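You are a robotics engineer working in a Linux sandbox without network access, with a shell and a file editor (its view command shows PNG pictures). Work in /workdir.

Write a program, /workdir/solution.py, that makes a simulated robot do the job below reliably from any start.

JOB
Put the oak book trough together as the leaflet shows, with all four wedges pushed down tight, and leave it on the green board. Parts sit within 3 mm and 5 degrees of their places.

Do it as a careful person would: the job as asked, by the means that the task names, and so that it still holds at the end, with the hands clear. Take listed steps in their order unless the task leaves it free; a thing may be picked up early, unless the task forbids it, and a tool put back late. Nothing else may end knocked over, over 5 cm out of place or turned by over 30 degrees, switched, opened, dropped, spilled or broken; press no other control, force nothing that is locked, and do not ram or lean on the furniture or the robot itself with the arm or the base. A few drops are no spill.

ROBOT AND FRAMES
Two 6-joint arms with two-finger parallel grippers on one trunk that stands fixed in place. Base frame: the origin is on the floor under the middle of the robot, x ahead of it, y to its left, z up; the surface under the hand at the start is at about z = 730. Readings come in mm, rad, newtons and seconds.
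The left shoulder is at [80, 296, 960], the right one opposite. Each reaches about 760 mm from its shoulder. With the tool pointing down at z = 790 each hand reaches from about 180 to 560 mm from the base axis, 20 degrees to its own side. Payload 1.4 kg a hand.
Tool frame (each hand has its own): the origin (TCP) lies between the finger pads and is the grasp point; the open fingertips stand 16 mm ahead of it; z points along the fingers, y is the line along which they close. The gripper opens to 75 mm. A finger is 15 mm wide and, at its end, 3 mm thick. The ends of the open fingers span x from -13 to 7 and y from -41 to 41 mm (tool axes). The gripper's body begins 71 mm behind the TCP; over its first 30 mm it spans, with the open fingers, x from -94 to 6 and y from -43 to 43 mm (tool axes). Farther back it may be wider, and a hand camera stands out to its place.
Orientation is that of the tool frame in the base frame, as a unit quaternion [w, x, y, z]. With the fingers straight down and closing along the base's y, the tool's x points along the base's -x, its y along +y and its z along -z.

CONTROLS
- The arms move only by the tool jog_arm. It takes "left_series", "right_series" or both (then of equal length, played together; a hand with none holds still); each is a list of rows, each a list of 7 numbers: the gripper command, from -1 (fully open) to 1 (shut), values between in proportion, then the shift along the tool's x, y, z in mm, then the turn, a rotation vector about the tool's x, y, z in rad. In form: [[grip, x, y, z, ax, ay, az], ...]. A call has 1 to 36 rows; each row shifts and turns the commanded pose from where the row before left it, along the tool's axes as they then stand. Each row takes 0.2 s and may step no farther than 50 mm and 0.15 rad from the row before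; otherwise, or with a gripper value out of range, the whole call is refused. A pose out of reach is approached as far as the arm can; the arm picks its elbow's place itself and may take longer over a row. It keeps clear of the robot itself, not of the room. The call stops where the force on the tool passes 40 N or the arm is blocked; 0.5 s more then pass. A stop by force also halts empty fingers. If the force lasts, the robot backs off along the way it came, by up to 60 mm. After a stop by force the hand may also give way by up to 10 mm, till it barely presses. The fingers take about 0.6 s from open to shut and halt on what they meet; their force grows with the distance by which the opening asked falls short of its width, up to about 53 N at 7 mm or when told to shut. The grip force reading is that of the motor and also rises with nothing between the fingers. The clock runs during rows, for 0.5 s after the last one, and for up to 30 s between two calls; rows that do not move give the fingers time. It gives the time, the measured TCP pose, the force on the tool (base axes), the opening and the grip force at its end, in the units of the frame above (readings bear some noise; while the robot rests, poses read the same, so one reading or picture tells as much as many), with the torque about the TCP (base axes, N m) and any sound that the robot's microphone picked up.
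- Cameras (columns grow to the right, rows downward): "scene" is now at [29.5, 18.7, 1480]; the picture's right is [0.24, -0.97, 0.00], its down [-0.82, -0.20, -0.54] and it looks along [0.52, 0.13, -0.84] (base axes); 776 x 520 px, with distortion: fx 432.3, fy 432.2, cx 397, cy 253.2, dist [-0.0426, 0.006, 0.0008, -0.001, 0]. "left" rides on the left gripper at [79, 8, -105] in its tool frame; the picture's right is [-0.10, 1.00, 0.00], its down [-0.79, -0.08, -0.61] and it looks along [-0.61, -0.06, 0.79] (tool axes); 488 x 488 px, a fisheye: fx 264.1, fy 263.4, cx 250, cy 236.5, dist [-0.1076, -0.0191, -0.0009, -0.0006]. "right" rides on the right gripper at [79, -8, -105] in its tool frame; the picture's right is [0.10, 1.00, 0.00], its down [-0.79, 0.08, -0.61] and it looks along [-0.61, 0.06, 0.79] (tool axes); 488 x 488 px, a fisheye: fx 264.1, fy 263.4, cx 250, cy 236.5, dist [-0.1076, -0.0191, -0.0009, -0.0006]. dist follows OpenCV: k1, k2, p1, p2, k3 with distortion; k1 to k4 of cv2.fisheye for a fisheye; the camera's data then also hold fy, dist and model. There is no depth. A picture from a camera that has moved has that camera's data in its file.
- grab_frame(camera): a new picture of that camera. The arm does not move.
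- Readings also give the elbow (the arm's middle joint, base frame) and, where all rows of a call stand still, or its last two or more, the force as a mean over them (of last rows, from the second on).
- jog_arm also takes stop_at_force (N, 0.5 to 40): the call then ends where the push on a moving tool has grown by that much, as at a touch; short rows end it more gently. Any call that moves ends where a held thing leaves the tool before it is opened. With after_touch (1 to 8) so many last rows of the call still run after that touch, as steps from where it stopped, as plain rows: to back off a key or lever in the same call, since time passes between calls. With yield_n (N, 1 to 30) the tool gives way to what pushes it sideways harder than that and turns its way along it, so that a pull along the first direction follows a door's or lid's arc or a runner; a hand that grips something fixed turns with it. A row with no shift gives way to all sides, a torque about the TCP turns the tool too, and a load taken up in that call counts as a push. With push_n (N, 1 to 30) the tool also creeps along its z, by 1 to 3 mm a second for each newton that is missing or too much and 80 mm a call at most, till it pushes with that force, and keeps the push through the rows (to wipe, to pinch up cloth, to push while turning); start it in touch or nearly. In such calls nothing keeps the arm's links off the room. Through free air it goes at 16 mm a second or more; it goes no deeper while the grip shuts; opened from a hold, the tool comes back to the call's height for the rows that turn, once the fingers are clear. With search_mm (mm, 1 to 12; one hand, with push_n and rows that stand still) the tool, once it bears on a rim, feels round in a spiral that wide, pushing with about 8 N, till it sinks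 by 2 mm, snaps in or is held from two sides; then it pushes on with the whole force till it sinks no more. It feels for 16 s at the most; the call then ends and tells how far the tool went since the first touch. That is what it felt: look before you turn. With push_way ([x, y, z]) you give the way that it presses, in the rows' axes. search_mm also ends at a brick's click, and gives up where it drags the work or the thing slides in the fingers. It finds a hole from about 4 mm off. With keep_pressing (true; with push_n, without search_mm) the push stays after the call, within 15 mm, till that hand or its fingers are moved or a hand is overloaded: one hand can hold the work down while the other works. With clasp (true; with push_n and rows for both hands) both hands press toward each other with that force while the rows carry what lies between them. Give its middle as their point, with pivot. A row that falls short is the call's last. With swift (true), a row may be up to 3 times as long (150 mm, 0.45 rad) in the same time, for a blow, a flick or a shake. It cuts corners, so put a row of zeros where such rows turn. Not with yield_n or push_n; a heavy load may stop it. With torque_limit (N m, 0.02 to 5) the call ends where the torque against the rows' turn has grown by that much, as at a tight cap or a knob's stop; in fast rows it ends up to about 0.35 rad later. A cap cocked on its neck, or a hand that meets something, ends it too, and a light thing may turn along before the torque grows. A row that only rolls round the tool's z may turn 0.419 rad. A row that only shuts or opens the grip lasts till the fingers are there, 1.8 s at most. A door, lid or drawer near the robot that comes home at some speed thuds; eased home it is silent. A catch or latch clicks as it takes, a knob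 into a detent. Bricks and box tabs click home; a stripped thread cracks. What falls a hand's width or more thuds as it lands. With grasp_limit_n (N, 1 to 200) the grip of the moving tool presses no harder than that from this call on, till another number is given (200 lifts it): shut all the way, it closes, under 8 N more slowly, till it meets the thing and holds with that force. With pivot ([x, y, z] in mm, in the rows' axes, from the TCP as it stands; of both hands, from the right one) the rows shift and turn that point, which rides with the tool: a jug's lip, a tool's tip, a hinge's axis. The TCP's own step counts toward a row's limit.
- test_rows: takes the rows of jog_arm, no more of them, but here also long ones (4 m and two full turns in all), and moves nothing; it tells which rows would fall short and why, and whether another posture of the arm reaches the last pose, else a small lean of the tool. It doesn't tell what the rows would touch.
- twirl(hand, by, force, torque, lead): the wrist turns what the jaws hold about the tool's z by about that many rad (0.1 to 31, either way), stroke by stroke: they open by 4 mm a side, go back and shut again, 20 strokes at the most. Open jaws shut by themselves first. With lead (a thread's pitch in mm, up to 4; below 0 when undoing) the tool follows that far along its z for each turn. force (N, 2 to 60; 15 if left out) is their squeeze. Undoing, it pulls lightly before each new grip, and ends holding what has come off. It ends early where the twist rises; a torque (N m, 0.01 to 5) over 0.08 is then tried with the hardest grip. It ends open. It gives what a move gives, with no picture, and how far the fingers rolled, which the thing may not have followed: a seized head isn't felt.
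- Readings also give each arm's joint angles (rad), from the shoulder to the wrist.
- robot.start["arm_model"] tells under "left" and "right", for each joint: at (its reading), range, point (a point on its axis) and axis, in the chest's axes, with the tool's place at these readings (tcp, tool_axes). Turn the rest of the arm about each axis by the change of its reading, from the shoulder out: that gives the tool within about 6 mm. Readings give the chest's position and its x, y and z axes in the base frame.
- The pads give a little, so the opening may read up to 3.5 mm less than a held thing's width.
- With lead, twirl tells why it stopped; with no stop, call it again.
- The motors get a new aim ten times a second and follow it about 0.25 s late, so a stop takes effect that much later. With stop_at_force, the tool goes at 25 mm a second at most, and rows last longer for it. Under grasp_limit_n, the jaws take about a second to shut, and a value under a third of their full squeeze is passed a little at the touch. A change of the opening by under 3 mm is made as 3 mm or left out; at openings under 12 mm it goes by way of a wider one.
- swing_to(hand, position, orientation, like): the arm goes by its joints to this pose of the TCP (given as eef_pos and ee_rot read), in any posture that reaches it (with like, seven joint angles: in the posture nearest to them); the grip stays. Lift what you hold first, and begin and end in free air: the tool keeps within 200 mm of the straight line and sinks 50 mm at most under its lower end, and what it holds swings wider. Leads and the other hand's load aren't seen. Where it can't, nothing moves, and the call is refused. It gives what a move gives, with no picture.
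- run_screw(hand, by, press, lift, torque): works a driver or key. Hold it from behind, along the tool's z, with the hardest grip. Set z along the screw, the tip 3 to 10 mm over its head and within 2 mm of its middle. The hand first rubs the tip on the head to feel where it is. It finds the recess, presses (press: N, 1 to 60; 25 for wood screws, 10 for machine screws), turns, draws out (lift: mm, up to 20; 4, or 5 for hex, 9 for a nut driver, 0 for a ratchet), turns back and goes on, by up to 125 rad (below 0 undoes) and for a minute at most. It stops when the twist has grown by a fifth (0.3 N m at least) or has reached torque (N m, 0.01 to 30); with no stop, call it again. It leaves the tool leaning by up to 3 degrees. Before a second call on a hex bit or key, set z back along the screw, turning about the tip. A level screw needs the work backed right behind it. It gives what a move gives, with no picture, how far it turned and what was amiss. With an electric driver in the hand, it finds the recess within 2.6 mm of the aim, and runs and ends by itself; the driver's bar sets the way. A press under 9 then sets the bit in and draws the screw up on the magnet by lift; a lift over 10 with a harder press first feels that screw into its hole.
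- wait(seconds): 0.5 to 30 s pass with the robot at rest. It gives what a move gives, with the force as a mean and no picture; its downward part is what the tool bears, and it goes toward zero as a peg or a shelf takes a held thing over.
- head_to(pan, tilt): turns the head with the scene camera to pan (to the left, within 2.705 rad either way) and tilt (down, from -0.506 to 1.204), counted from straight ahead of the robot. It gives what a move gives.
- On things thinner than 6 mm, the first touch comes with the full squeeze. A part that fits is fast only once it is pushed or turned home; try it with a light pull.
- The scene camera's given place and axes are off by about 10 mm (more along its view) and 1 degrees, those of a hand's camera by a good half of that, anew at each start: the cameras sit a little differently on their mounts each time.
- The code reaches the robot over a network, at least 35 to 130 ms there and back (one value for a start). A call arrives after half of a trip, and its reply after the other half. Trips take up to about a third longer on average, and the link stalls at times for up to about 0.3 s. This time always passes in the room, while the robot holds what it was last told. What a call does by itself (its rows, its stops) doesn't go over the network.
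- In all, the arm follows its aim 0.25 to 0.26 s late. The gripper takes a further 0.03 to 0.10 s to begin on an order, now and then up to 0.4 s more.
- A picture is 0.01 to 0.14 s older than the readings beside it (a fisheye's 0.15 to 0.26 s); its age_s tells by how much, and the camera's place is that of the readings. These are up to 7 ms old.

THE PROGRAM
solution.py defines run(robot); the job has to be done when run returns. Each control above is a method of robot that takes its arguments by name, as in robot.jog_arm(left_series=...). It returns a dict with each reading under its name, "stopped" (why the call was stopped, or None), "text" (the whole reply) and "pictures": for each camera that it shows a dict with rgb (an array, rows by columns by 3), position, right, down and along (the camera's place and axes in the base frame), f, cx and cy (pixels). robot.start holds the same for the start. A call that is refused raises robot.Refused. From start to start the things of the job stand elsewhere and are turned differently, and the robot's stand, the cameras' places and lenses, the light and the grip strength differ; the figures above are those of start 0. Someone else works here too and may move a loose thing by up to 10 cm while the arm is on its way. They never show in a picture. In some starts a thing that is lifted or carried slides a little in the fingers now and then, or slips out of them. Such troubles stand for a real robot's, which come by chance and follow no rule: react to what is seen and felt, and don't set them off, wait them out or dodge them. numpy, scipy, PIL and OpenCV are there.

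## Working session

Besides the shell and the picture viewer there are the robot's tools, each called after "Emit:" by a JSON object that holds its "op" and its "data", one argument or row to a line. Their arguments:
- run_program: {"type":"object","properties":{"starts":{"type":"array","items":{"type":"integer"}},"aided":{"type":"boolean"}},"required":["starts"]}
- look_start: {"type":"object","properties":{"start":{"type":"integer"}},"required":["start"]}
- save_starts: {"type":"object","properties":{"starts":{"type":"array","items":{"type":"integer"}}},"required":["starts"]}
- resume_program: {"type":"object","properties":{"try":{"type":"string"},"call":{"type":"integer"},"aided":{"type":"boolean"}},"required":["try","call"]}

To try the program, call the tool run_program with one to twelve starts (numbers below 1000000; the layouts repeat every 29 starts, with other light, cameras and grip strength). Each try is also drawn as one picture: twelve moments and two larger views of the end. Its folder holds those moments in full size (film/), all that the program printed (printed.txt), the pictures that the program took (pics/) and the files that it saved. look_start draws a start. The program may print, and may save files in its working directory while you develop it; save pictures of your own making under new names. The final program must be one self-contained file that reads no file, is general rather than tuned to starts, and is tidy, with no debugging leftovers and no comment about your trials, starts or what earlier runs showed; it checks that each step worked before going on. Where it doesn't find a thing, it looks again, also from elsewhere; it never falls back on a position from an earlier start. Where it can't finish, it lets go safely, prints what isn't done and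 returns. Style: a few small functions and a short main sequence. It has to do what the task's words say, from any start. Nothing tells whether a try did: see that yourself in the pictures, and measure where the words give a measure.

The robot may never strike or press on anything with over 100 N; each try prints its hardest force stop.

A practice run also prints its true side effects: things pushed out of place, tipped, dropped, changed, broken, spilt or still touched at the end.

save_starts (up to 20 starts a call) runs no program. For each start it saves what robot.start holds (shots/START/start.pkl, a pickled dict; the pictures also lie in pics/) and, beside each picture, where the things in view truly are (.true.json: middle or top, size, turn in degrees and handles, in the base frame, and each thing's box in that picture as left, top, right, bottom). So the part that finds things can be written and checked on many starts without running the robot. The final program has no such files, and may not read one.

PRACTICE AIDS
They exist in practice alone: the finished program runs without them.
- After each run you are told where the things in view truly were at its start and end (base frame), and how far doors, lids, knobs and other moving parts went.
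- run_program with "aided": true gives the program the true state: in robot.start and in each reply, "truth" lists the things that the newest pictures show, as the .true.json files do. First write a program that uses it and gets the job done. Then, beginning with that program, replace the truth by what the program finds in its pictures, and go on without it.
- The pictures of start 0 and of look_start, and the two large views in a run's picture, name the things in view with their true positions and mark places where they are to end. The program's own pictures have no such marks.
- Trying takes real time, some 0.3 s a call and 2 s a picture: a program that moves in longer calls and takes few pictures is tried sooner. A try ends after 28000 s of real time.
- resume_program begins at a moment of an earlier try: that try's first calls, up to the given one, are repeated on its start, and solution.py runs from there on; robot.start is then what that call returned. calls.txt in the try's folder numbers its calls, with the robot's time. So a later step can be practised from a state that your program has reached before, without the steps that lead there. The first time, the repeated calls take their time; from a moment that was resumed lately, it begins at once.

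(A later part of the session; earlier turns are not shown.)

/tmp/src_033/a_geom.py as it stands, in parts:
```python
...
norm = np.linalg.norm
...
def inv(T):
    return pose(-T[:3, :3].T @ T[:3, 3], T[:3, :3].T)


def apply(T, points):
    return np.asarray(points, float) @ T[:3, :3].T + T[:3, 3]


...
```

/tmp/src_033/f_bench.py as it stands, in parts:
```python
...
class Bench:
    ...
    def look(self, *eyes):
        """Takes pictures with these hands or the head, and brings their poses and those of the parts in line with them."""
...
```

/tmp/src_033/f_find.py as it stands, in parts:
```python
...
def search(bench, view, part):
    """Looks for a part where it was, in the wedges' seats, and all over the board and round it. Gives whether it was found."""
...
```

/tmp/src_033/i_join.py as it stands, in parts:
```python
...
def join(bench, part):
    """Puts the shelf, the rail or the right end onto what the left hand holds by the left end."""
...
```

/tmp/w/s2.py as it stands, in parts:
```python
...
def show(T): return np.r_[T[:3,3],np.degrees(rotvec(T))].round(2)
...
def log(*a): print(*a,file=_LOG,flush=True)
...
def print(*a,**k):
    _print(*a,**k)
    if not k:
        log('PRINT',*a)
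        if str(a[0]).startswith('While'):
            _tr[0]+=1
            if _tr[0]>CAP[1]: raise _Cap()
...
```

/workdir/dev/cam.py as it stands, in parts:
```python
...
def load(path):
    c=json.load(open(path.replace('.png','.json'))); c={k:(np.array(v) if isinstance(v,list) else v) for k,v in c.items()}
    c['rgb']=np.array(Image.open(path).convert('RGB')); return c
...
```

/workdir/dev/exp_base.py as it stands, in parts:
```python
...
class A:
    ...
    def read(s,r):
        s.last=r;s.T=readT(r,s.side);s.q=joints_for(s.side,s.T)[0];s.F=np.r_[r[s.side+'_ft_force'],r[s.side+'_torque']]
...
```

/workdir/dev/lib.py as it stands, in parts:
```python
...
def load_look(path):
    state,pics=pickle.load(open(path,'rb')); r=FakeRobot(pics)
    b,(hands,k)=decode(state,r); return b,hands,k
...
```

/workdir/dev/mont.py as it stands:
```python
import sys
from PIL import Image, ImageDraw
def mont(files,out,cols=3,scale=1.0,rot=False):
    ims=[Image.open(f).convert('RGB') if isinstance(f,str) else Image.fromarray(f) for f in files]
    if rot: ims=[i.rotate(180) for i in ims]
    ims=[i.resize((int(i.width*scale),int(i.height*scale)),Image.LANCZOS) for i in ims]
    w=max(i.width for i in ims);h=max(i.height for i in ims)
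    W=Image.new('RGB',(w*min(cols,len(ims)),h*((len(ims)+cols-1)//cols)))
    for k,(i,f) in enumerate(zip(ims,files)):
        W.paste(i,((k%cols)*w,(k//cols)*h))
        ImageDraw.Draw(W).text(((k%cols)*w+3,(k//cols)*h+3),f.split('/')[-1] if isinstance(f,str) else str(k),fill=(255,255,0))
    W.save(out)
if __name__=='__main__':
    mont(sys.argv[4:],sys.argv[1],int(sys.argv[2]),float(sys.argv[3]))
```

```bash
cd /workdir; cat > /tmp/sl.py <<'E'
exec(open('/workdir/dev/lib.py').read())
for d,ks in (('033_start59',range(51,56)),('033_start69',range(15,21)),('033_start75',range(108,124))):
    for k in ks:
        b,hs,_=load_look('runs/%s/k%03d.pkl'%(d,k)); b.look(*hs)
        for h in b.hands:
            if h.load and h.load.name=='end':
                G=inv(h.load.T)@h.T
                print(d,k,h.side,'slid %.1f'%norm(apply(h.T,h.hold)-h.load.at),'tcp in end',G[:3,3].round(1),'pitch %.1f'%np.degrees(np.arctan2(G[0,2],-G[2,2])),'open',h.opening,h.reply[h.side+'_finger_force'],'end',show(h.load.T))
E
python3 /tmp/sl.py; python3 dev/mont.py /tmp/a.png 3 0.6 runs/033_start59/v050_left.jpg runs/033_start59/v051_left.jpg runs/033_start69/v015_left.jpg runs/033_start69/v016_left.jpg runs/033_start75/v117_right.jpg runs/033_start75/v118_right.jpg
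```

```text
033_start59 51 left slid 20.3 tcp in end [ -9.9  -0.3 114.9] pitch 37.7 open 17.7 58.9 end [479.93 168.   742.8    5.75  -0.47  -0.98]
033_start59 52 left slid 20.7 tcp in end [-10.   -0.2 115.5] pitch 37.6 open 17.7 59.4 end [482.37 165.64 745.34   5.3   -0.49  -1.14]
033_start59 53 left slid 20.7 tcp in end [-10.   -0.2 115.5] pitch 37.6 open 17.7 59.0 end [482.69 165.83 744.85   4.83  -0.37  -1.12]
033_start59 54 left slid 20.7 tcp in end [-10.   -0.2 115.5] pitch 37.6 open 17.7 58.7 end [481.89 166.76 745.01   4.31   0.16  -1.01]
033_start59 55 left slid 20.6 tcp in end [ -9.9  -0.2 115.5] pitch 37.6 open 17.7 59.1 end [481.94 166.92 745.02   4.27   0.13  -1.05]
033_start69 15 left slid 0.2 tcp in end [-18.9   0.3  99.1] pitch 35.2 open 17.8 54.4 end [565.08 340.43 740.04  -0.11   0.36   0.  ]
033_start69 16 left slid 30.6 tcp in end [-10.7   0.  126.1] pitch 37.5 open 17.8 53.8 end [605.13 208.9  739.33   1.33  -1.1  -19.47]
033_start69 17 left slid 30.6 tcp in end [-10.6   0.  126. ] pitch 37.5 open 17.8 53.8 end [609.79 205.69 749.81   0.17  -0.85 -20.2 ]
033_start69 18 left slid 30.6 tcp in end [-10.7   0.1 126. ] pitch 37.6 open 17.8 54.1 end [611.04 205.05 748.89   0.18  -0.61 -20.23]
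033_start69 19 left slid 30.6 tcp in end [-10.5   0.1 126.1] pitch 37.5 open 17.8 54.3 end [612.85 205.   749.46   0.1   -0.61 -20.25]
033_start69 20 left slid 30.6 tcp in end [-10.5   0.1 126.1] pitch 37.5 open 17.8 53.7 end [614.8  205.37 749.38   0.13  -0.51 -20.24]
033_start75 109 right slid 0.5 tcp in end [-18.7  -0.2  98.9] pitch 36.0 open 17.7 56.0 end [ 544.58 -145.47  741.12   -0.01    0.56   -0.28]
033_start75 110 right slid 0.4 tcp in end [-18.5  -0.2  98.8] pitch 36.0 open 17.7 55.7 end [ 543.35 -146.93  741.9    -0.26    0.43   -0.38]
033_start75 111 right slid 0.6 tcp in end [-18.4  -0.2  98.9] pitch 36.0 open 17.7 56.6 end [ 542.83 -147.04  741.32   -0.13    0.52   -0.32]
033_start75 112 right slid 0.7 tcp in end [-18.2  -0.2  98.9] pitch 36.1 open 17.7 56.2 end [ 542.13 -147.13  741.26   -0.05    0.59   -0.31]
033_start75 113 left slid 0.4 tcp in end [-19.1  -0.2  98.5] pitch 35.0 open 17.7 56.6 end [487.03 181.42 744.35   8.3    0.48   9.88]
033_start75 113 right slid 1.2 tcp in end [-18.1  -0.2  98.9] pitch 36.3 open 17.7 56.2 end [ 540.87 -193.96  809.62   -0.25    0.85   -1.04]
033_start75 114 left slid 0.7 tcp in end [-19.1  -0.3  98.7] pitch 34.9 open 17.7 55.6 end [428.06 163.   746.26  -2.73   0.82   0.76]
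033_start75 114 right slid 3.9 tcp in end [-18.8  -0.2  99.9] pitch 38.0 open 17.7 55.9 end [ 540.59 -192.76  804.34   -0.28    3.26   -0.81]
033_start75 115 left slid 0.7 tcp in end [-19.   -0.3  98.7] pitch 34.9 open 17.7 56.1 end [425.43 162.08 740.39  -3.22   0.53   0.17]
033_start75 115 right slid 4.7 tcp in end [-18.9  -0.2 100. ] pitch 38.6 open 17.7 56.3 end [ 540.65 -192.5   804.13   -0.25    3.79   -0.77]
033_start75 116 left slid 0.8 tcp in end [-18.4  -0.3  98.4] pitch 34.9 open 17.7 55.9 end [425.41 161.84 739.88  -3.24   0.29   0.02]
033_start75 116 right slid 18.1 tcp in end [-19.5   0.1 108.9] pitch 43.5 open 17.7 56.1 end [ 414.57 -147.58  749.76   -3.48    5.1     0.09]
033_start75 117 left slid 0.9 tcp in end [-18.5  -0.2  98.4] pitch 34.9 open 17.7 55.9 end [425.33 161.92 739.99  -3.21   0.33  -0.02]
033_start75 117 right slid 18.0 tcp in end [-19.5   0.1 108.7] pitch 43.6 open 17.7 56.1 end [ 414.83 -147.23  750.1    -3.39    5.1     0.22]
033_start75 118 left slid 0.8 tcp in end [-18.2  -0.2  98.5] pitch 34.6 open 17.7 56.0 end [425.63 161.81 740.    -3.13  -0.02  -0.04]
033_start75 118 right slid 18.0 tcp in end [-18.9   0.2 108.8] pitch 43.3 open 17.7 56.1 end [ 422.01 -133.08  746.66    1.57   -0.2    -4.05]
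033_start75 119 left slid 0.8 tcp in end [-18.6  -0.3  98.6] pitch 34.8 open 17.7 56.3 end [425.68 163.03 740.16   4.24   0.21  -0.29]
033_start75 119 right slid 17.9 tcp in end [-18.9   0.2 108.8] pitch 43.2 open 17.7 56.3 end [ 422.7  -136.01  746.7     1.18   -0.58   -4.21]
033_start75 120 right slid 18.0 tcp in end [-18.9   0.2 108.9] pitch 43.3 open 17.7 56.0 end [ 422.57 -135.77  745.85    1.16   -0.52   -4.02]
033_start75 121 right slid 20.6 tcp in end [-18.7   0.2 111.7] pitch 43.4 open 17.7 56.1 end [ 421.43 -160.96  743.48   -0.54    0.84   -1.68]
033_start75 122 right slid 20.1 tcp in end [-18.4   0.1 112. ] pitch 42.8 open 17.7 55.4 end [ 421.42 -162.01  742.65   -0.49    0.1    -0.35]
033_start75 123 right slid 20.6 tcp in end [-17.8   0.1 112.1] pitch 42.8 open 17.7 55.8 end [ 425.46 -160.72  745.77   -0.08   -0.41   -0.37]
```

View /tmp/a.png

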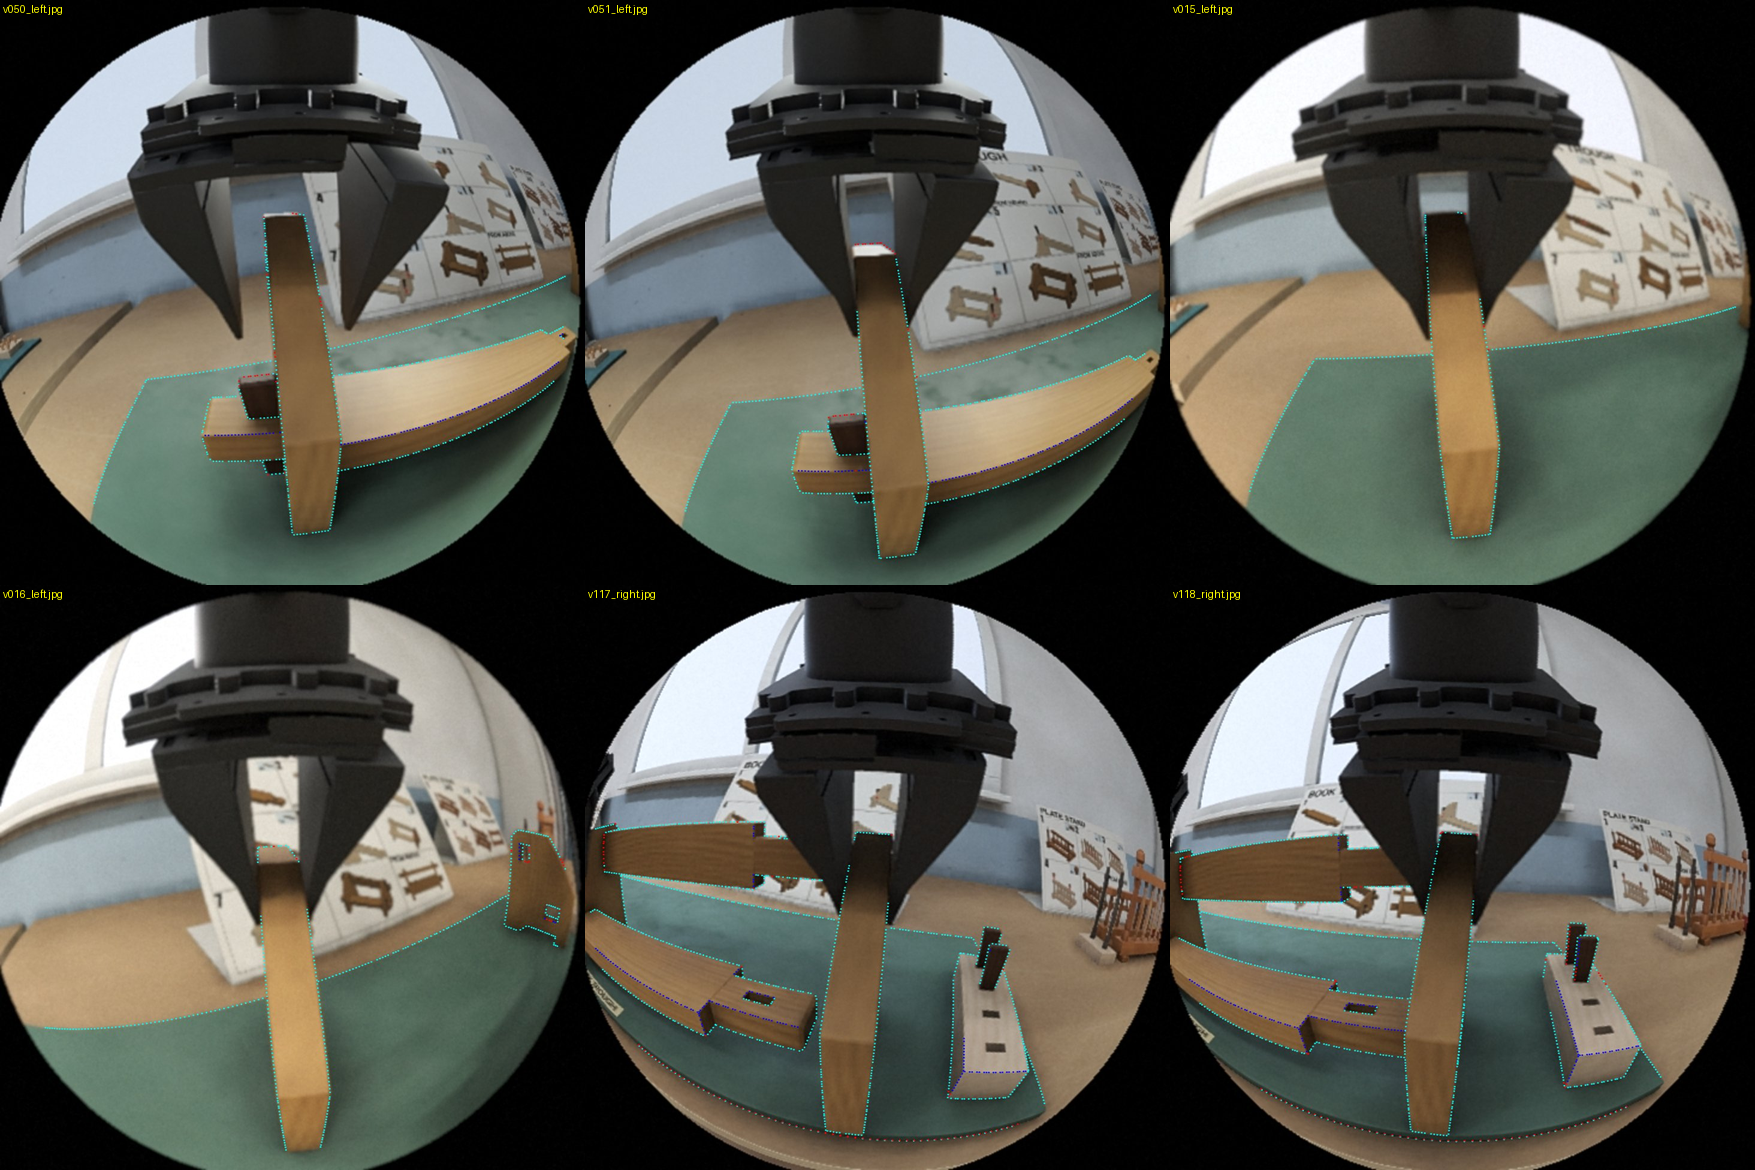

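```bash
cd /workdir; cat > /tmp/fs.py <<'E'
import re,sys,glob,numpy as np
np.set_printoptions(suppress=True,linewidth=200)
def nums(s): return np.array([float(x) for x in re.findall(r'-?\d+\.?\d*(?:e-?\d+)?',s)])
f=lambda v:'['+' '.join('%.1f'%x for x in v)+']'
for d in sorted(glob.glob('runs/%s_start*'%sys.argv[1])):
    L=open(d+'/log.txt',errors='ignore').read().split('\n')
    cur=None
    for l in L:
        if l.startswith('feed '): cur=dict(name=l.split()[1],head=re.search(r'[\(\[].*?[\)\]]',l).group(0)+('2' if 'second' in l else ''),aims=[],push=[],after=[],adv=[])
        elif cur and 'misfit -3' in l: cur['aims'].append(nums(l.split('[')[1]))
        elif cur and 'misfit 0' in l: cur['after'].append(nums(l.split('[')[1]))
        elif cur and '    aim 3' in l: cur['adv']=nums(l.split('[')[1])
        elif cur and '    push' in l: cur['push'].append(nums(l.split('[')[1]))
        elif cur and 'FED' in l:
            if cur['name'] in sys.argv[2:] and cur['aims'] and cur['after']:
                print(d[14:],cur['name'][0],cur['head'].replace(' ',''),l.split()[-1][0],len(cur['aims']),f(cur['aims'][-1]),'adv',f(cur['adv']),'push',f(cur['push'][0]), '->',*[f(a[:3]) for a in cur['after']],f(cur['after'][-1][3:]))
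            cur=None
E
python3 /tmp/fs.py 033 shelf rail
```

```text
58 s (0,0) T 3 [-0.3 -1.6 -0.4 -0.7 -0.3 -0.6] adv [-0.3 -1.6 -0.0 -0.7 0.0 -1.8] push [0.1 1.6 0.1] -> [0.1 10.3 0.2] [0.3 0.1 -1.7]
58 r (0,0) F 4 [0.8 1.6 0.3 1.1 -0.1 -1.0] adv [0.4 -2.7 -0.9 0.9 -0.3 -1.6] push [3.4 -0.6 0.1] -> [3.9 -0.5 -1.0] [0.9 -0.6 -2.4]
58 r (0,0) T 2 [-0.4 -0.5 -0.1 1.4 0.3 -0.6] adv [-1.4 -1.0 0.1 1.5 -0.1 -1.6] push [0.6 0.9 0.9] -> [-0.2 3.5 0.6] [-0.3 8.7 0.2] [1.4 -0.2 -0.9]
59 s (0,0) T 2 [0.8 1.1 -0.2 1.4 -0.4 0.3] adv [-0.3 -0.9 -0.5 1.3 0.2 -0.6] push [-0.7 1.2 -0.0] -> [0.3 7.8 -1.4] [2.1 0.3 -0.5]
64 s (0,0) T 5 [0.1 -1.0 0.3 -0.4 -0.1 -0.5] adv [0.2 -1.2 -0.0 -0.6 -0.2 -1.4] push [-1.4 4.7 2.0] -> [0.1 9.3 -0.4] [0.1 -0.5 -1.4]
64 r (0,0) T 2 [0.5 -0.8 -0.1 -0.2 -0.5 -0.5] adv [0.1 -1.3 -0.2 -0.2 -0.3 -1.7] push [-0.0 1.7 0.8] -> [0.2 8.0 -0.3] [0.6 -0.3 -1.0]
66 s (0,0) T 3 [0.4 0.7 -0.4 -0.2 0.1 -0.4] adv [0.1 -1.4 0.5 -0.1 0.2 -0.8] push [-1.9 3.1 1.5] -> [-0.5 8.6 1.0] [0.9 -0.2 -1.0]
66 r (0,0) F 3 [-0.7 -0.1 -0.1 0.1 -0.4 -0.4] adv [0.5 -2.2 -0.8 0.1 -0.2 -1.9] push [2.2 -0.6 0.0] -> [4.4 -0.3 -0.5] [0.1 -0.3 -2.4]
66 r (0,0) F 2 [0.5 -0.8 0.3 0.3 -0.2 -0.3] adv [0.8 -2.0 -0.7 0.1 -0.3 -1.6] push [3.1 -0.2 0.1] -> [5.9 -0.3 -0.2] [0.1 -0.5 -2.5]
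66 r (1.4,0) F 2 [0.4 -0.5 0.1 0.2 -0.1 -1.1] adv [0.7 -2.1 -0.1 0.2 -0.3 -2.1] push [2.0 -0.6 0.0] -> [5.6 -0.4 0.2] [0.2 -0.4 -2.7]
66 r (-1.4,0) T 2 [0.8 -2.3 0.2 -0.1 -0.5 -0.2] adv [-0.4 -1.4 0.5 0.0 -0.3 -1.8] push [-0.7 1.9 1.4] -> [-0.8 5.0 1.5] [0.5 -0.5 -1.6]
73 s (0,0) F 2 [0.1 -3.0 0.6 -0.5 -0.1 -0.4] adv [0.0 -0.7 0.6 -0.6 -0.1 -1.4] push [0.7 -0.5 -0.1] -> [2.3 0.2 0.6] [-0.8 -0.1 -1.7]
73 s (0,0) F 2 [0.2 -1.8 0.0 -1.0 -0.2 -0.9] adv [0.7 -0.9 -0.9 -1.3 -0.2 -2.0] push [0.7 -0.5 0.7] -> [2.8 0.2 -0.5] [-1.2 -0.3 -2.2]
73 s (1.4,0) T 2 [0.1 -0.9 0.3 -0.4 0.1 -1.3] adv [0.2 -0.5 0.1 -0.5 -0.2 -1.9] push [-2.5 3.2 1.3] -> [-0.0 14.8 -0.1] [1.2 -0.1 -1.0]
73 r (0,0) F 3 [0.6 -0.8 -0.0 0.2 0.3 -1.4] adv [0.1 -2.6 -1.4 0.4 -0.2 -1.6] push [1.2 -0.4 -0.2] -> [2.8 -0.7 -1.3] [0.5 -0.1 -2.2]
73 r (0,0) T 2 [-0.3 -0.7 -0.4 1.1 -0.3 -0.4] adv [-0.3 -0.4 0.1 1.4 -0.2 -1.4] push [-1.0 2.5 1.0] -> [-0.4 6.3 0.5] [1.9 -0.4 -1.0]
75 s (0,0) F 3 [0.4 -2.1 -0.2 -0.1 -0.4 -0.7] adv [0.5 -2.4 -1.0 -0.3 -0.2 -2.2] push [1.6 -0.5 -0.8] -> [3.4 -1.7 -12.4] [-2.4 -0.3 -2.6]
75 s (0,0) T 3 [-0.1 -0.7 0.0 -0.0 0.4 -0.1] adv [0.5 -2.1 0.3 0.1 0.4 -1.3] push [-0.6 1.9 0.6] -> [-0.0 13.5 0.5] [1.4 0.0 -0.6]
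75 r (0,0) T 2 [0.6 1.2 0.1 0.8 -0.2 -0.0] adv [-0.3 -1.4 0.4 0.9 0.2 -1.0] push [-0.2 2.3 1.2] -> [-0.8 6.2 1.0] [1.3 -0.0 -0.7]
76 s (0,0) F 3 [0.2 -0.2 0.3 0.7 -0.1 -0.1] adv [0.6 -2.4 -1.0 0.6 0.0 -1.1] push [1.9 -0.7 -0.1] -> [3.9 -1.1 -1.0] [0.6 0.2 -1.6]
76 s (0,0) T 1 [-0.6 -1.3 0.1 0.9 -0.4 0.3] adv [-0.2 -2.1 0.2 0.8 0.2 -1.1] push [-1.6 3.9 2.0] -> [0.1 8.4 -0.4] [1.3 -0.3 -0.4]
76 r (0,0) T 4 [0.6 2.3 0.6 0.5 0.3 0.2] adv [0.5 -2.4 0.4 0.5 0.2 -0.6] push [1.3 0.2 0.0] -> [0.7 5.1 -0.6] [0.7 0.5 -0.3]
78 s (0,0) T 2 [0.5 -2.4 -0.0 -0.3 -0.9 -0.2] adv [0.1 -0.7 -0.1 -0.3 -0.0 -2.1] push [-1.5 1.2 0.1] -> [0.0 8.9 0.0] [0.5 -0.3 -1.2]
78 r (0,0) T 2 [0.0 1.1 0.1 -0.2 -0.4 -0.7] adv [-0.6 -0.3 0.5 0.0 -0.2 -1.2] push [-1.6 2.5 0.5] -> [-0.8 6.5 1.1] [0.4 -0.2 -1.0]
80 s (0,0) T 3 [0.0 -0.2 -0.3 0.4 -0.7 -0.3] adv [-0.5 -1.4 -0.3 0.4 -0.2 -1.3] push [-2.0 2.1 0.3] -> [-0.3 9.6 0.4] [1.6 -0.4 -0.9]
80 r (0,0) F 2 [-0.1 0.3 -0.5 -0.2 0.2 -0.7] adv [-0.0 -1.3 0.1 -0.0 -0.1 -0.8] push [0.6 -0.0 -0.2] -> [0.7 1.2 -0.4] [0.6 1.5 0.0] [0.7 1.6 0.5] [0.1 -0.2 -1.2]
80 r (0,0) F 2 [-0.2 1.4 -0.1 -0.1 -0.1 -0.8] adv [0.1 -0.2 0.5 0.1 -0.2 -1.1] push [0.2 -0.2 0.1] -> [1.0 1.8 0.3] [1.2 1.8 0.5] [1.1 2.0 0.9] [0.3 -0.5 -1.4]
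80 r (1.4,0) T 1 [-0.7 -1.6 -0.2 -0.1 -0.7 -0.8] adv [-1.6 -0.8 0.3 0.2 -0.3 -1.5] push [-3.4 5.4 1.0] -> [-1.9 15.5 0.9] [1.5 -0.3 -0.2]
81 s (0,0) F 3 [-0.2 -2.4 0.3 0.6 -0.1 -0.8] adv [1.1 -2.1 -0.2 0.8 -0.6 -2.2] push [2.9 0.1 0.1] -> [5.9 -0.5 -0.0] [0.6 -1.0 -3.0]
81 s (0,0) F 2 [0.5 -0.8 -0.1 0.7 0.2 -1.5] adv [1.3 -2.6 -0.2 0.6 -0.4 -2.7] push [3.2 -0.3 0.3] -> [5.7 -0.6 -0.4] [0.4 -0.9 -3.3]
81 s (1.4,0) F 2 [0.8 -1.2 0.1 1.0 -0.5 -1.3] adv [1.3 -2.6 -0.9 1.2 -0.7 -2.5] push [1.3 -0.2 -0.2] -> [5.3 -0.6 -1.2] [1.0 -0.5 -3.0]
81 s (-1.4,0) T 2 [0.3 -0.8 0.1 1.5 -0.2 -0.1] adv [-0.0 -1.6 0.3 1.4 -0.5 -1.4] push [0.2 0.6 0.2] -> [-0.0 6.0 -0.2] [1.8 -0.7 -1.5]
81 r (0,0) T 4 [-0.1 -2.8 -0.4 0.4 -0.2 -0.9] adv [-0.8 -1.3 0.1 0.6 -0.2 -2.5] push [-1.4 1.7 1.3] -> [-0.6 6.5 0.7] [1.4 -0.3 -2.0]
84 s (0,0) T 2 [-0.1 -2.0 -0.4 -0.2 -0.6 -0.5] adv [0.0 -0.8 0.6 -0.2 -0.2 -1.6] push [-0.4 1.9 1.4] -> [-0.2 8.3 0.3] [0.4 -0.2 -1.2]
84 r (0,0) F 3 [-0.8 -1.0 -0.1 0.7 -0.6 -0.8] adv [-0.8 -3.2 -1.9 0.4 -0.2 -2.4] push [2.2 -0.5 -0.8] -> [2.0 -1.1 -2.0] [0.5 -0.5 -2.9]
84 r (0,0) T 2 [-0.2 -1.5 -0.1 1.0 -0.7 -0.7] adv [-0.8 -2.2 0.0 1.1 -0.4 -2.3] push [-1.8 3.0 1.6] -> [-0.5 6.2 1.3] [2.0 -0.3 -1.8]
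```

```bash
cd /workdir; python3 /tmp/fs.py 033 end wedge | cut -c1-210
```

```text
58 w [0.0.] T 2 [0.0 -0.0 -1.4 -0.1 0.8 0.5] adv [0.9 -1.6 3.5 -0.0 0.9 -0.6] push [3.5 4.3 -4.4] -> [-0.3 1.8 -4.2] [1.2 -0.4 0.8]
58 w [0.0.] T 3 [0.1 0.3 -0.9 -0.1 0.5 -0.5] adv [-0.1 0.0 -0.4 -0.2 0.7 -1.3] push [0.5 1.8 -3.3] -> [-0.3 0.2 -7.6] [0.5 0.6 -1.2]
58 e (0,0) T 3 [0.1 -2.1 0.6 0.2 -0.5 -0.7] adv [-0.8 -1.6 -0.7 1.4 -0.4 -0.9] push [-0.7 4.6 0.5] -> [-0.7 6.2 0.1] [2.2 -0.2 -0.8]
58 e (0,0)2 T 6 [1.4 -1.2 0.2 -0.1 -1.1 0.2] adv [-1.1 -1.6 -0.3 1.1 -0.6 1.0] push [-1.9 5.9 -0.6] -> [-1.1 7.3 -0.3] [0.2 -0.5 3.9]
58 w [0.-0.] F 3 [-0.3 0.1 -0.3 0.2 0.3 0.9] adv [0.3 2.9 2.8 0.3 0.1 1.2] push [4.5 1.3 0.3] -> [5.4 2.9 0.1] [0.1 -1.3 1.4]
58 w [0.-0.] F 3 [0.4 -0.6 -1.5 -0.4 0.3 0.1] adv [0.7 1.5 3.0 -0.1 0.1 1.2] push [5.8 0.9 0.6] -> [7.3 1.9 0.2] [-0.3 -2.0 1.3]
58 w [1.12-0.] T 2 [0.1 0.4 -0.1 -0.1 0.5 -0.5] adv [-1.7 -0.3 0.3 -1.3 -0.4 1.2] push [0.3 -2.0 -2.3] -> [-1.3 -2.0 -5.3] [-2.0 -0.7 0.9]
58 w [0.-0.] T 3 [-0.0 -0.2 -0.9 -0.1 0.6 0.8] adv [-0.6 -0.1 0.1 -0.5 0.4 1.7] push [-0.9 -2.4 -3.8] -> [-0.5 -2.5 -6.7] [-1.2 0.3 1.8]
59 w [0.0.] T 2 [-0.2 -0.1 -1.4 -0.0 0.9 0.4] adv [-0.0 0.3 0.7 0.8 0.4 -1.0] push [-1.2 2.0 -3.3] -> [-0.8 0.8 -5.9] [1.6 0.4 -1.4]
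64 w [0.0.] T 2 [0.3 0.4 -0.8 -0.1 0.4 -0.6] adv [-0.1 0.4 -0.5 -0.1 1.0 -0.8] push [3.3 3.1 -2.6] -> [-0.4 1.7 -6.7] [0.8 0.1 -0.2]
64 w [0.0.] T 2 [-0.1 -0.6 -2.2 -0.1 1.2 -0.0] adv [-0.1 0.3 -0.4 -0.8 1.2 -1.0] push [-0.2 2.1 -2.0] -> [-0.5 1.4 -5.9] [0.3 1.1 -0.8]
64 e (0,0) T 3 [-0.3 -1.1 -0.1 -0.0 -0.0 -0.6] adv [-0.7 -0.4 0.6 1.3 0.0 -0.5] push [-0.1 5.0 0.7] -> [-0.4 6.8 0.3] [2.3 0.2 -0.1]
64 e (0,0)2 T 6 [-0.1 -0.6 -0.6 -0.0 -0.5 0.4] adv [-0.8 -1.5 -0.7 1.7 -0.2 1.3] push [-0.9 4.6 0.0] -> [-0.2 6.0 -0.7] [0.6 0.0 4.2]
64 w [0.-0.] F 3 [-0.0 0.1 -0.4 0.2 1.1 0.5] adv [1.2 0.9 3.6 -0.1 1.1 1.1] push [8.0 0.7 0.3] -> [9.6 0.6 0.5] [-0.3 -1.0 1.3]
64 w [0.-0.] F 2 [-0.1 0.0 -0.6 -0.2 1.7 0.3] adv [1.1 1.0 3.7 -0.5 1.2 1.2] push [8.7 0.1 0.3] -> [9.8 0.9 0.4] [-0.7 -1.2 1.5]
64 w [1.12-0.] F 2 [0.5 -0.2 2.1 -0.2 1.1 -0.3] adv [0.4 0.4 3.6 -1.0 0.6 1.8] push [7.2 0.7 0.4] -> [7.9 2.3 0.2] [-1.2 -1.4 2.2]
64 w [-1.12-0.] T 2 [0.3 -0.6 0.6 -0.7 1.6 -0.4] adv [0.1 -0.4 0.1 -1.7 1.2 0.7] push [1.3 -1.9 -1.6] -> [-0.7 -1.9 -5.2] [-2.4 0.7 0.3]
64 w [0.-0.] T 2 [0.3 0.8 -1.3 0.2 0.8 1.1] adv [-0.1 -0.8 0.1 -0.6 1.0 1.6] push [0.3 -2.2 -3.2] -> [-0.7 -2.5 -6.1] [-1.6 0.6 1.6]
66 w [0.0.] T 3 [-0.0 -0.4 0.9 0.1 0.0 -0.3] adv [-0.9 -0.8 -0.1 -0.1 -0.2 -1.9] push [-0.7 1.4 -3.4] -> [-0.9 0.6 -7.2] [0.9 -0.4 -2.5]
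66 w [0.0.] T 2 [-0.4 -0.6 -1.1 0.1 0.7 -0.1] adv [-0.6 0.1 -0.4 0.7 0.3 -1.4] push [-0.3 1.7 -3.3] -> [-0.5 0.9 -7.1] [1.9 0.3 -1.7]
66 e (0,0) T 4 [0.3 0.5 -0.9 -0.1 -0.4 0.0] adv [0.3 0.5 0.4 0.7 -0.6 0.6] push [-0.4 5.3 0.5] -> [-0.2 9.0 -0.0] [1.4 -0.4 1.2]
66 e (0,0)2 T 6 [0.2 0.7 0.4 0.3 -1.2 0.1] adv [0.5 -0.2 1.0 2.0 -1.0 1.0] push [-1.2 2.4 -0.3] -> [-1.2 5.9 0.6] [0.4 -1.2 3.8]
66 w [0.-0.] T 2 [-0.3 0.7 0.0 0.4 -0.0 0.7] adv [0.0 -0.0 -0.1 0.1 -0.4 1.7] push [1.1 -2.2 -1.0] -> [0.3 -1.7 -4.8] [-0.4 -0.7 1.0]
66 w [0.-0.] T 3 [-0.5 0.3 0.2 0.1 0.4 0.2] adv [-0.1 -0.6 0.5 -1.1 -0.2 1.6] push [1.2 -2.5 -1.7] -> [0.2 -2.5 -4.7] [-1.9 -0.6 1.7]
73 w [0.0.] T 2 [0.3 0.5 0.8 -0.2 0.5 0.4] adv [-0.3 -0.7 0.0 -0.6 0.9 -0.5] push [1.9 3.4 -4.9] -> [-1.1 0.7 -8.1] [0.4 -0.1 -0.2]
73 w [0.0.] T 3 [0.3 0.7 -1.2 -0.5 0.8 0.4] adv [-1.0 -0.7 -1.7 -1.1 1.2 -1.0] push [-0.1 2.1 -3.9] -> [-0.7 -1.0 -8.8] [-0.5 0.8 -1.2]
73 e (0,0) T 3 [-0.3 0.5 -0.2 0.3 -0.3 0.1] adv [-0.4 -0.5 0.2 1.9 -0.0 -0.4] push [-1.4 5.5 0.4] -> [-0.9 8.0 0.8] [2.8 0.1 0.1]
73 e (0,0)2 F 6 [0.2 -1.6 0.3 2.5 -0.6 2.0] adv [-1.2 -3.2 0.3 3.6 -0.3 3.2] push [0.1 0.5 0.3] -> [-1.3 -0.5 0.1] [2.0 -1.1 4.8]
73 e (0,0)2 F 6 [-0.4 -3.6 -0.1 2.3 -1.0 1.7] adv [-1.0 -3.2 -1.2 3.3 -1.2 2.6] push [0.8 -1.0 0.6] -> [0.6 -2.1 -3.0] [1.8 -1.6 3.6]
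73 e (1.4,0)2 F 3 [-0.7 -2.1 -0.3 1.5 -0.5 1.3] adv [-1.4 -4.1 -0.2 2.8 -0.3 2.5] push [0.7 0.3 1.1] -> [0.7 -2.1 -0.2] [1.4 -0.8 3.7]
73 e (-1.4,0)2 F 2 [0.8 -0.2 -0.1 1.2 -1.0 0.6] adv [-0.2 -3.7 -0.3 1.7 -0.8 1.4] push [1.2 -0.7 1.0] -> [-1.1 -1.2 -1.0] [0.2 -1.5 2.6]
73 e (0,1.6)2 F 2 [-0.3 -0.7 -0.5 1.3 -1.1 0.9] adv [-1.3 -3.3 -0.8 2.4 -0.8 2.1] push [0.7 0.7 1.0] -> [-1.4 -1.0 -0.1] [0.9 -1.4 3.1]
73 e (0,-1.6)2 F 2 [-0.4 -0.7 -0.1 1.2 -0.5 1.0] adv [-0.7 -3.2 0.0 2.5 -0.2 2.3] push [1.0 0.5 0.8] -> [-1.0 -1.0 -1.6] [1.0 -0.8 3.3]
73 e (0,0)2 F 2 [-0.8 -1.6 -0.9 1.2 -0.9 1.1] adv [-1.9 -1.9 -0.0 2.6 -1.0 2.1] push [1.1 -0.3 0.4] -> [-1.3 -1.2 -1.0] [1.1 -1.2 3.0]
73 e (0,0)2 F 6 [0.2 -1.1 -0.2 2.0 -1.0 1.2] adv [-0.9 -2.8 0.7 2.7 -1.2 2.3] push [1.4 -0.7 1.3] -> [-1.2 -1.1 0.2] [1.0 -1.8 3.3]
73 e (0,0)2 F 6 [0.3 -3.5 -0.4 2.1 -0.4 1.8] adv [-1.0 -3.4 0.2 3.2 -0.7 2.8] push [0.6 -0.7 0.8] -> [-1.3 -1.4 -0.5] [1.7 -1.4 4.1]
73 e (0,0) T 2 [-0.7 0.2 0.1 0.7 -0.6 0.3] adv [-0.4 -0.5 0.8 1.9 -0.6 -0.5] push [-0.9 3.7 0.4] -> [-1.0 5.7 1.5] [2.4 -0.5 -0.2]
73 e (0,0)2 T 6 [-0.2 -2.9 0.8 2.0 -0.0 1.8] adv [-0.1 -0.7 1.3 3.4 -0.3 3.0] push [-2.3 5.4 -0.7] -> [-1.6 8.6 2.4] [1.5 -0.2 6.2]
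73 w [0.-0.] T 2 [-0.6 1.1 -0.8 0.3 1.1 0.4] adv [-0.2 -0.4 -0.1 -0.2 0.6 1.6] push [0.4 -2.0 -2.7] -> [-0.4 -2.0 -6.2] [-1.0 0.1 1.4]
73 w [0.-0.] T 2 [-0.1 0.8 1.5 0.3 0.1 0.6] adv [-0.2 -0.4 0.5 -1.4 -0.3 1.9] push [-0.6 -1.9 -3.6] -> [-0.4 -2.1 -6.8] [-1.9 -0.4 2.1]
75 w [0.0.] F 2 [-0.3 0.1 0.1 -0.1 -0.1 -0.5] adv [1.9 -1.6 3.3 0.2 0.3 0.7] push [1.5 -2.1 0.2] -> [3.1 -2.0 0.1] [-0.2 0.0 0.7]
75 w [0.0.] T 2 [-0.5 -0.5 -2.2 0.2 -0.2 -0.1] adv [-0.3 -0.3 0.5 0.6 -1.0 -1.5] push [0.6 2.4 -6.6] -> [-0.2 0.5 -9.3] [1.7 -1.4 -1.2]
75 w [0.0.] T 3 [0.2 -0.1 0.3 0.2 1.0 0.1] adv [-0.6 -0.2 0.7 0.5 1.3 -0.9] push [0.1 1.4 -3.7] -> [-0.8 0.3 -6.0] [1.4 0.9 -1.1]
76 w [0.0.] T 2 [0.1 -0.1 1.1 -0.7 0.0 -0.7] adv [0.5 -0.8 3.5 -0.9 -0.4 -2.1] push [4.7 2.1 -3.7] -> [-1.3 0.2 -3.7] [-0.3 -1.7 -0.8]
76 w [0.0.] T 2 [0.3 0.7 1.1 0.8 -0.0 -1.1] adv [1.2 0.2 3.4 1.0 1.4 -0.9] push [-0.4 4.0 -3.7] -> [-0.7 1.5 -3.3] [-1.0 1.6 -12.3] [2.9 2.0 -0.7]
76 e (0,0) T 2 [-0.7 0.6 -0.6 0.1 -0.5 0.3] adv [-0.2 -0.2 0.4 1.3 -0.4 0.4] push [-1.0 3.2 0.1] -> [-0.6 5.3 0.1] [1.9 -0.6 0.7]
76 e (0,0)2 F 6 [0.7 -3.1 1.3 1.1 -1.6 1.2] adv [-0.7 -3.6 0.7 2.9 -1.0 2.7] push [0.5 -0.1 0.7] -> [1.6 -2.1 1.1] [1.2 -1.4 4.1]
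76 e (0,0)2 T 5 [-0.0 -1.8 -0.2 1.8 -0.5 1.4] adv [-1.8 0.1 0.5 3.0 -0.5 2.9] push [-1.2 4.3 -0.5] -> [-1.1 7.7 0.2] [1.0 -0.1 6.2]
76 w [0.-0.] T 2 [-0.5 0.5 0.1 0.4 1.4 1.1] adv [-0.0 -0.5 0.1 0.3 1.0 2.2] push [0.8 -1.9 -1.4] -> [-0.2 -1.8 -4.7] [-0.1 0.8 2.0]
76 w [0.-0.] T 3 [0.1 0.2 1.6 0.6 1.0 0.6] adv [0.0 -0.9 0.4 -0.2 0.8 1.7] push [0.3 -0.9 -3.2] -> [0.1 -1.9 -5.8] [-0.5 0.8 1.8]
78 w [0.0.] T 2 [-0.5 -1.1 -0.5 -0.0 0.7 -0.3] adv [-0.1 -0.7 -0.3 -0.9 1.0 0.1] push [1.2 4.8 -4.2] -> [0.4 2.8 -7.7] [0.4 0.5 0.3]
78 w [0.0.] T 3 [0.3 0.9 -1.5 0.4 0.9 0.8] adv [0.1 -0.1 -0.4 0.3 1.0 -0.1] push [-0.2 1.8 -3.0] -> [-0.6 0.1 -6.7] [1.3 1.0 -0.0]
78 e (0,0) T 2 [0.2 -0.4 0.5 0.5 -0.0 0.1] adv [-0.4 -0.3 1.1 1.7 -0.1 0.5] push [-0.3 5.5 0.3] -> [-0.4 7.7 -0.3] [2.5 0.2 0.8]
78 e (0,0)2 T 6 [0.2 -1.5 0.6 2.1 -0.7 1.8] adv [-0.9 -1.2 -0.3 3.6 -0.5 2.9] push [-1.6 2.1 -0.7] -> [-1.2 5.2 0.7] [1.6 -0.8 5.8]
78 w [0.-0.] T 3 [-0.3 -0.6 -0.7 -0.3 0.5 0.4] adv [-0.3 -0.6 -0.2 -0.6 0.1 1.7] push [0.6 -1.2 -0.8] -> [0.1 -1.3 -4.6] [-0.7 -0.2 1.8]
78 w [0.-0.] T 3 [0.1 -0.1 1.1 1.0 0.5 0.5] adv [0.3 -0.5 0.2 0.9 0.4 1.5] push [0.2 -3.2 -2.2] -> [0.2 -3.8 -5.5] [0.1 0.2 1.6]
80 w [0.0.] T 3 [-0.1 -0.1 -0.2 0.5 0.6 0.2] adv [0.5 -1.3 1.3 1.1 0.7 0.1] push [2.3 0.6 -5.0] -> [-1.0 -2.9 -7.4] [1.8 -0.3 1.0]
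80 w [0.0.] T 2 [0.3 -0.1 1.0 0.3 0.5 0.4] adv [-0.7 0.1 -1.2 -0.2 0.9 -0.6] push [0.1 1.4 -4.3] -> [-0.4 -0.6 -9.4] [1.0 0.8 -1.0]
80 e (0,0) F 2 [-0.8 -0.9 0.4 0.6 -0.0 -0.5] adv [-1.8 -2.8 0.1 0.9 -0.1 -0.7] push [-0.2 -0.1 -0.2] -> [-2.5 -0.5 -0.0] [0.8 -0.1 -0.8]
80 e (0,0) T 3 [-0.2 -1.2 0.3 0.2 -0.2 -0.6] adv [-0.7 -0.1 1.2 1.1 -0.3 -0.5] push [-1.6 4.5 -0.3] -> [-0.2 8.3 -0.5] [1.6 -0.4 0.5]
80 e (0,0)2 T 6 [0.2 1.5 0.1 -0.5 -1.6 0.1] adv [0.8 -0.8 0.3 1.1 -1.5 0.4] push [-1.7 4.2 -1.1] -> [-0.9 7.1 -0.3] [-0.2 -1.0 3.4]
80 w [0.-0.] F 2 [-0.1 0.4 -0.3 -0.0 -0.3 0.5] adv [2.5 1.3 3.4 0.1 -0.1 -0.6] push [4.0 2.2 0.5] -> [6.8 3.1 0.2] [0.4 -1.2 -0.4]
80 w [0.-0.] F 2 [-0.0 0.8 0.1 -0.1 -0.4 -0.2] adv [2.2 3.1 3.0 -0.1 0.2 -1.2] push [0.2 0.6 0.4] -> [2.5 3.5 -0.0] [0.2 0.2 -1.1]
80 w [1.12-0.] F 4 [-0.0 0.1 -0.6 -0.2 -0.1 -0.7] adv [1.7 2.2 3.0 0.0 -0.2 -0.5] push [3.0 1.8 0.7] -> [5.6 3.6 0.0] [0.4 -0.9 -0.4]
80 w [-1.12-0.] T 2 [0.2 0.3 0.1 0.1 0.2 -0.5] adv [0.2 -0.4 -0.3 -0.1 0.3 -0.1] push [0.6 -1.8 -2.9] -> [-0.5 -1.7 -6.8] [-0.6 -0.4 -0.3]
80 w [0.-0.] T 3 [-0.2 0.7 -0.2 0.7 0.7 -0.6] adv [-0.1 0.1 0.5 -0.1 0.3 0.3] push [-0.8 -2.4 -4.1] -> [-0.5 -2.9 -7.0] [-0.9 0.2 0.4]
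81 w [0.0.] T 2 [-0.2 -1.0 0.1 -0.3 0.3 -0.1] adv [-0.6 0.8 -0.3 -1.2 0.3 -0.1] push [1.8 3.3 -6.8] -> [-1.1 0.3 -10.8] [-0.2 -0.4 0.1]
81 w [0.0.] T 2 [0.5 -0.8 -1.7 0.7 0.6 -0.0] adv [-0.1 0.4 0.2 0.7 1.0 -0.3] push [-0.3 2.1 -4.1] -> [-1.3 -0.2 -7.1] [1.8 0.8 -0.6]
81 e (0,0) F 3 [0.7 -1.7 0.1 0.9 -0.8 -0.2] adv [-1.2 -3.2 0.2 1.7 -0.8 -0.9] push [0.4 -0.2 0.4] -> [-1.7 -0.1 -0.6] [1.6 -0.8 -0.8]
81 e (0,0) T 3 [-0.6 -0.8 0.3 0.9 -0.9 0.1] adv [-1.5 -2.5 0.5 2.0 -0.7 -0.4] push [0.7 7.7 1.0] -> [0.0 6.8 -1.1] [3.4 -1.3 -0.1]
81 e (0,0)2 T 6 [1.2 -1.6 0.1 1.4 -2.0 1.0] adv [-1.3 -0.7 0.1 3.2 -1.4 2.3] push [-1.6 3.5 -0.1] -> [-1.6 5.9 0.8] [1.3 -1.5 5.3]
81 w [0.-0.] T 2 [-0.5 1.2 -1.3 0.1 -0.1 1.2] adv [-0.3 0.0 0.5 -0.8 -0.2 0.9] push [1.6 -1.7 -1.5] -> [0.4 -1.9 -4.3] [-1.4 -0.7 0.0]
81 w [0.-0.] T 2 [0.3 0.1 -1.4 0.4 -0.2 0.5] adv [-0.1 0.9 -0.0 0.8 0.6 0.4] push [0.2 -1.2 -3.5] -> [0.2 -0.5 -6.9] [-0.2 0.4 0.1]
84 w [0.0.] T 3 [-0.3 -0.9 -0.1 0.1 0.6 0.1] adv [0.0 0.5 1.3 1.4 -0.2 -1.8] push [-2.5 2.4 -5.4] -> [-0.3 1.4 -7.0] [2.0 -0.2 -2.5]
84 w [0.0.] T 2 [-0.4 -0.8 -1.3 0.3 1.1 -0.1] adv [0.1 0.5 0.2 0.7 1.2 -0.7] push [-0.6 2.7 -4.3] -> [-0.3 1.1 -7.5] [1.9 1.3 -0.6]
84 e (0,0) T 2 [-0.4 0.8 -0.1 0.3 -0.2 0.0] adv [-0.3 -0.3 0.4 1.5 -0.1 -0.4] push [-0.1 5.7 0.5] -> [-0.7 7.1 0.1] [2.2 -0.4 -0.0]
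84 e (0,0)2 F 6 [1.0 -0.3 0.5 0.2 -1.6 0.1] adv [1.5 -4.1 1.2 1.2 -1.3 0.9] push [1.6 -1.3 1.1] -> [1.9 -2.6 1.6] [-0.6 -2.2 2.2]
84 e (0,0)2 T 2 [-0.3 -1.6 0.7 1.2 -0.8 0.8] adv [-0.2 -0.6 -0.0 2.8 -0.9 2.3] push [-1.2 4.6 0.0] -> [-2.5 7.0 1.2] [0.8 -0.9 5.3]
84 w [0.-0.] T 2 [-0.2 1.0 -2.1 -0.1 -0.3 0.7] adv [0.1 -0.5 -0.1 -0.5 -0.5 1.3] push [1.3 -2.1 -2.0] -> [0.3 -2.6 -5.4] [-1.2 -1.0 0.5]
84 w [0.-0.] T 2 [-0.3 0.9 0.2 -0.0 -0.4 0.8] adv [-0.3 -0.2 0.4 -1.4 -0.6 1.2] push [1.0 -3.2 -4.2] -> [-0.1 -2.7 -7.0] [-2.1 -1.1 1.1]
```

```bash
cd /workdir; cat > /tmp/bl.py <<'E'
exec(open('/workdir/dev/lib.py').read())
import re
rows=collections.defaultdict(list)
for d in sorted(glob.glob('runs/033_start*')):
    L=open(d+'/log.txt',errors='ignore').read().split('\n'); name=None; pend=None
    for l in L:
        if l.startswith('feed '): name=l.split()[1]+('2' if 'second' in l else ''); first=True; k=None
        elif name and l.startswith('    push') and first: pend=True; first=False
        elif name and l.startswith('  look') and pend: k=int(l.split()[1]); pend=False
        elif name and 'FED' in l:
            if k and name!='wedge' or (k and name=='wedge' and 'False' in l):
                b,hs,_=load_look(d+'/k%03d.pkl'%k); h=hs[0]; part=h.load
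                host=b.ends[0] if part in b.bars else b.shelf
                o0=h.offsets.copy(); G0=inv(h.T)@part.T; H0=host.T; P0=part.T; nose={'end':(-21,9,39),'wedge':(0,0,0)}.get(part.name,(0,164,0)); p0=apply(P0,nose)
                b.look(*hs); R=P0[:3,:3].T
                ingrip=R@(apply(h.T@inv(h.T)@part.T,nose)-apply(h.T@G0,nose)); hostm=R@(apply(host.T@inv(H0),p0)-p0); tot=R@(apply(part.T,nose)-p0)
                rows[name,h.side[0],l.split()[-1]].append(np.r_[(h.offsets-o0)*1e3,tot,ingrip,hostm])
            name=None
for k,v in sorted(rows.items()):
    v=np.array(v); print(k,len(v),'\n  dq',v.mean(0)[:6].round(1),'sd',v.std(0)[:6].round(1),'\n  nose',v.mean(0)[6:9].round(1),'sd',v.std(0)[6:9].round(1),'ingrip',v.mean(0)[9:12].round(1),'host',v.mean(0)[12:].round(1))
E
python3 /tmp/bl.py
```

```text
('end', 'r', 'False') 2 
  dq [-1.5 -0.3  0.4  0.8 -1.2 -1. ] sd [2.5 1.  0.4 0.8 2.4 2.9] 
  nose [-0.2 -0.5  0. ] sd [0.3 0.4 0.5] ingrip [-0.1 -0.   0.1] host [2.3 1.6 0.3]
('end', 'r', 'True') 10 
  dq [-1.4 -0.2  0.9 -1.1  1.5 -0.4] sd [1.9 0.8 1.6 2.1 2.  1.7] 
  nose [ 0.5 -0.8 -0. ] sd [0.3 0.5 0.3] ingrip [-0. -0. -0.] host [1.8 0.8 1. ]
('end2', 'r', 'False') 11 
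  dq [-2.   0.5  0.2 -1.2  1.  -0.1] sd [1.7 0.4 1.2 1.8 1.4 0.8] 
  nose [ 0.6 -0.7 -0.1] sd [0.4 0.5 0.4] ingrip [-0.   0.  -0.1] host [ 0.6  0.3 -0.2]
('end2', 'r', 'True') 9 
  dq [-2.5  0.1  0.5 -0.9  0.8 -0.4] sd [1.5 1.3 1.7 1.8 1.8 1.4] 
  nose [ 0.5 -1.  -0. ] sd [0.4 0.2 0.2] ingrip [-0.1  0.   0. ] host [1.7 0.4 0.8]
('rail', 'r', 'False') 8 
  dq [-1.9  0.1  0.1 -0.1 -0.1 -0.3] sd [1.  1.8 2.9 2.7 1.1 1.3] 
  nose [ 1.1 -0.6  0.1] sd [0.7 0.3 0.4] ingrip [ 0. -0. -0.] host [-0.   0.4 -0. ]
('rail', 'r', 'True') 10 
  dq [-1.   1.  -1.6  1.5  0.9  0.3] sd [1.3 1.  2.3 1.6 1.3 0.8] 
  nose [ 0.9 -0.4 -0.3] sd [0.9 0.3 0.4] ingrip [ 0.   0.  -0.1] host [0.1 0.1 0.2]
('shelf', 'r', 'False') 7 
  dq [-2.7  0.7 -1.4  1.5  0.1  0.8] sd [0.7 1.3 2.3 2.1 1.6 1.3] 
  nose [ 1.6 -1.  -1.7] sd [0.3 0.4 3.8] ingrip [-0.1 -0.1 -1.6] host [-0.   0.5  0. ]
('shelf', 'r', 'True') 11 
  dq [-1.7  0.5 -1.1  1.2  0.4 -0.2] sd [0.8 1.3 2.8 2.9 0.9 1.3] 
  nose [ 1.  -0.7 -0.9] sd [0.4 0.4 0.8] ingrip [-0.  -0.  -0.9] host [ 0.1  0.3 -0.1]
('wedge', 'l', 'False') 1 
  dq [-1.9  1.2 -2.   3.  -0.7 -0.1] sd [0. 0. 0. 0. 0. 0.] 
  nose [-0.1  0.8  0. ] sd [0. 0. 0.] ingrip [ 0.1  0.  -0. ] host [ 0.2 -0.8 -0.1]
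('wedge', 'r', 'False') 8 
  dq [ 0.1 -2.6  4.3 -3.8  2.1  0.5] sd [1.4 3.1 5.2 6.6 2.4 3.8] 
  nose [-0.2 -0.4 -0.1] sd [0.5 0.5 0.1] ingrip [-0. -0. -0.] host [-0.3 -0.  -0. ]
```

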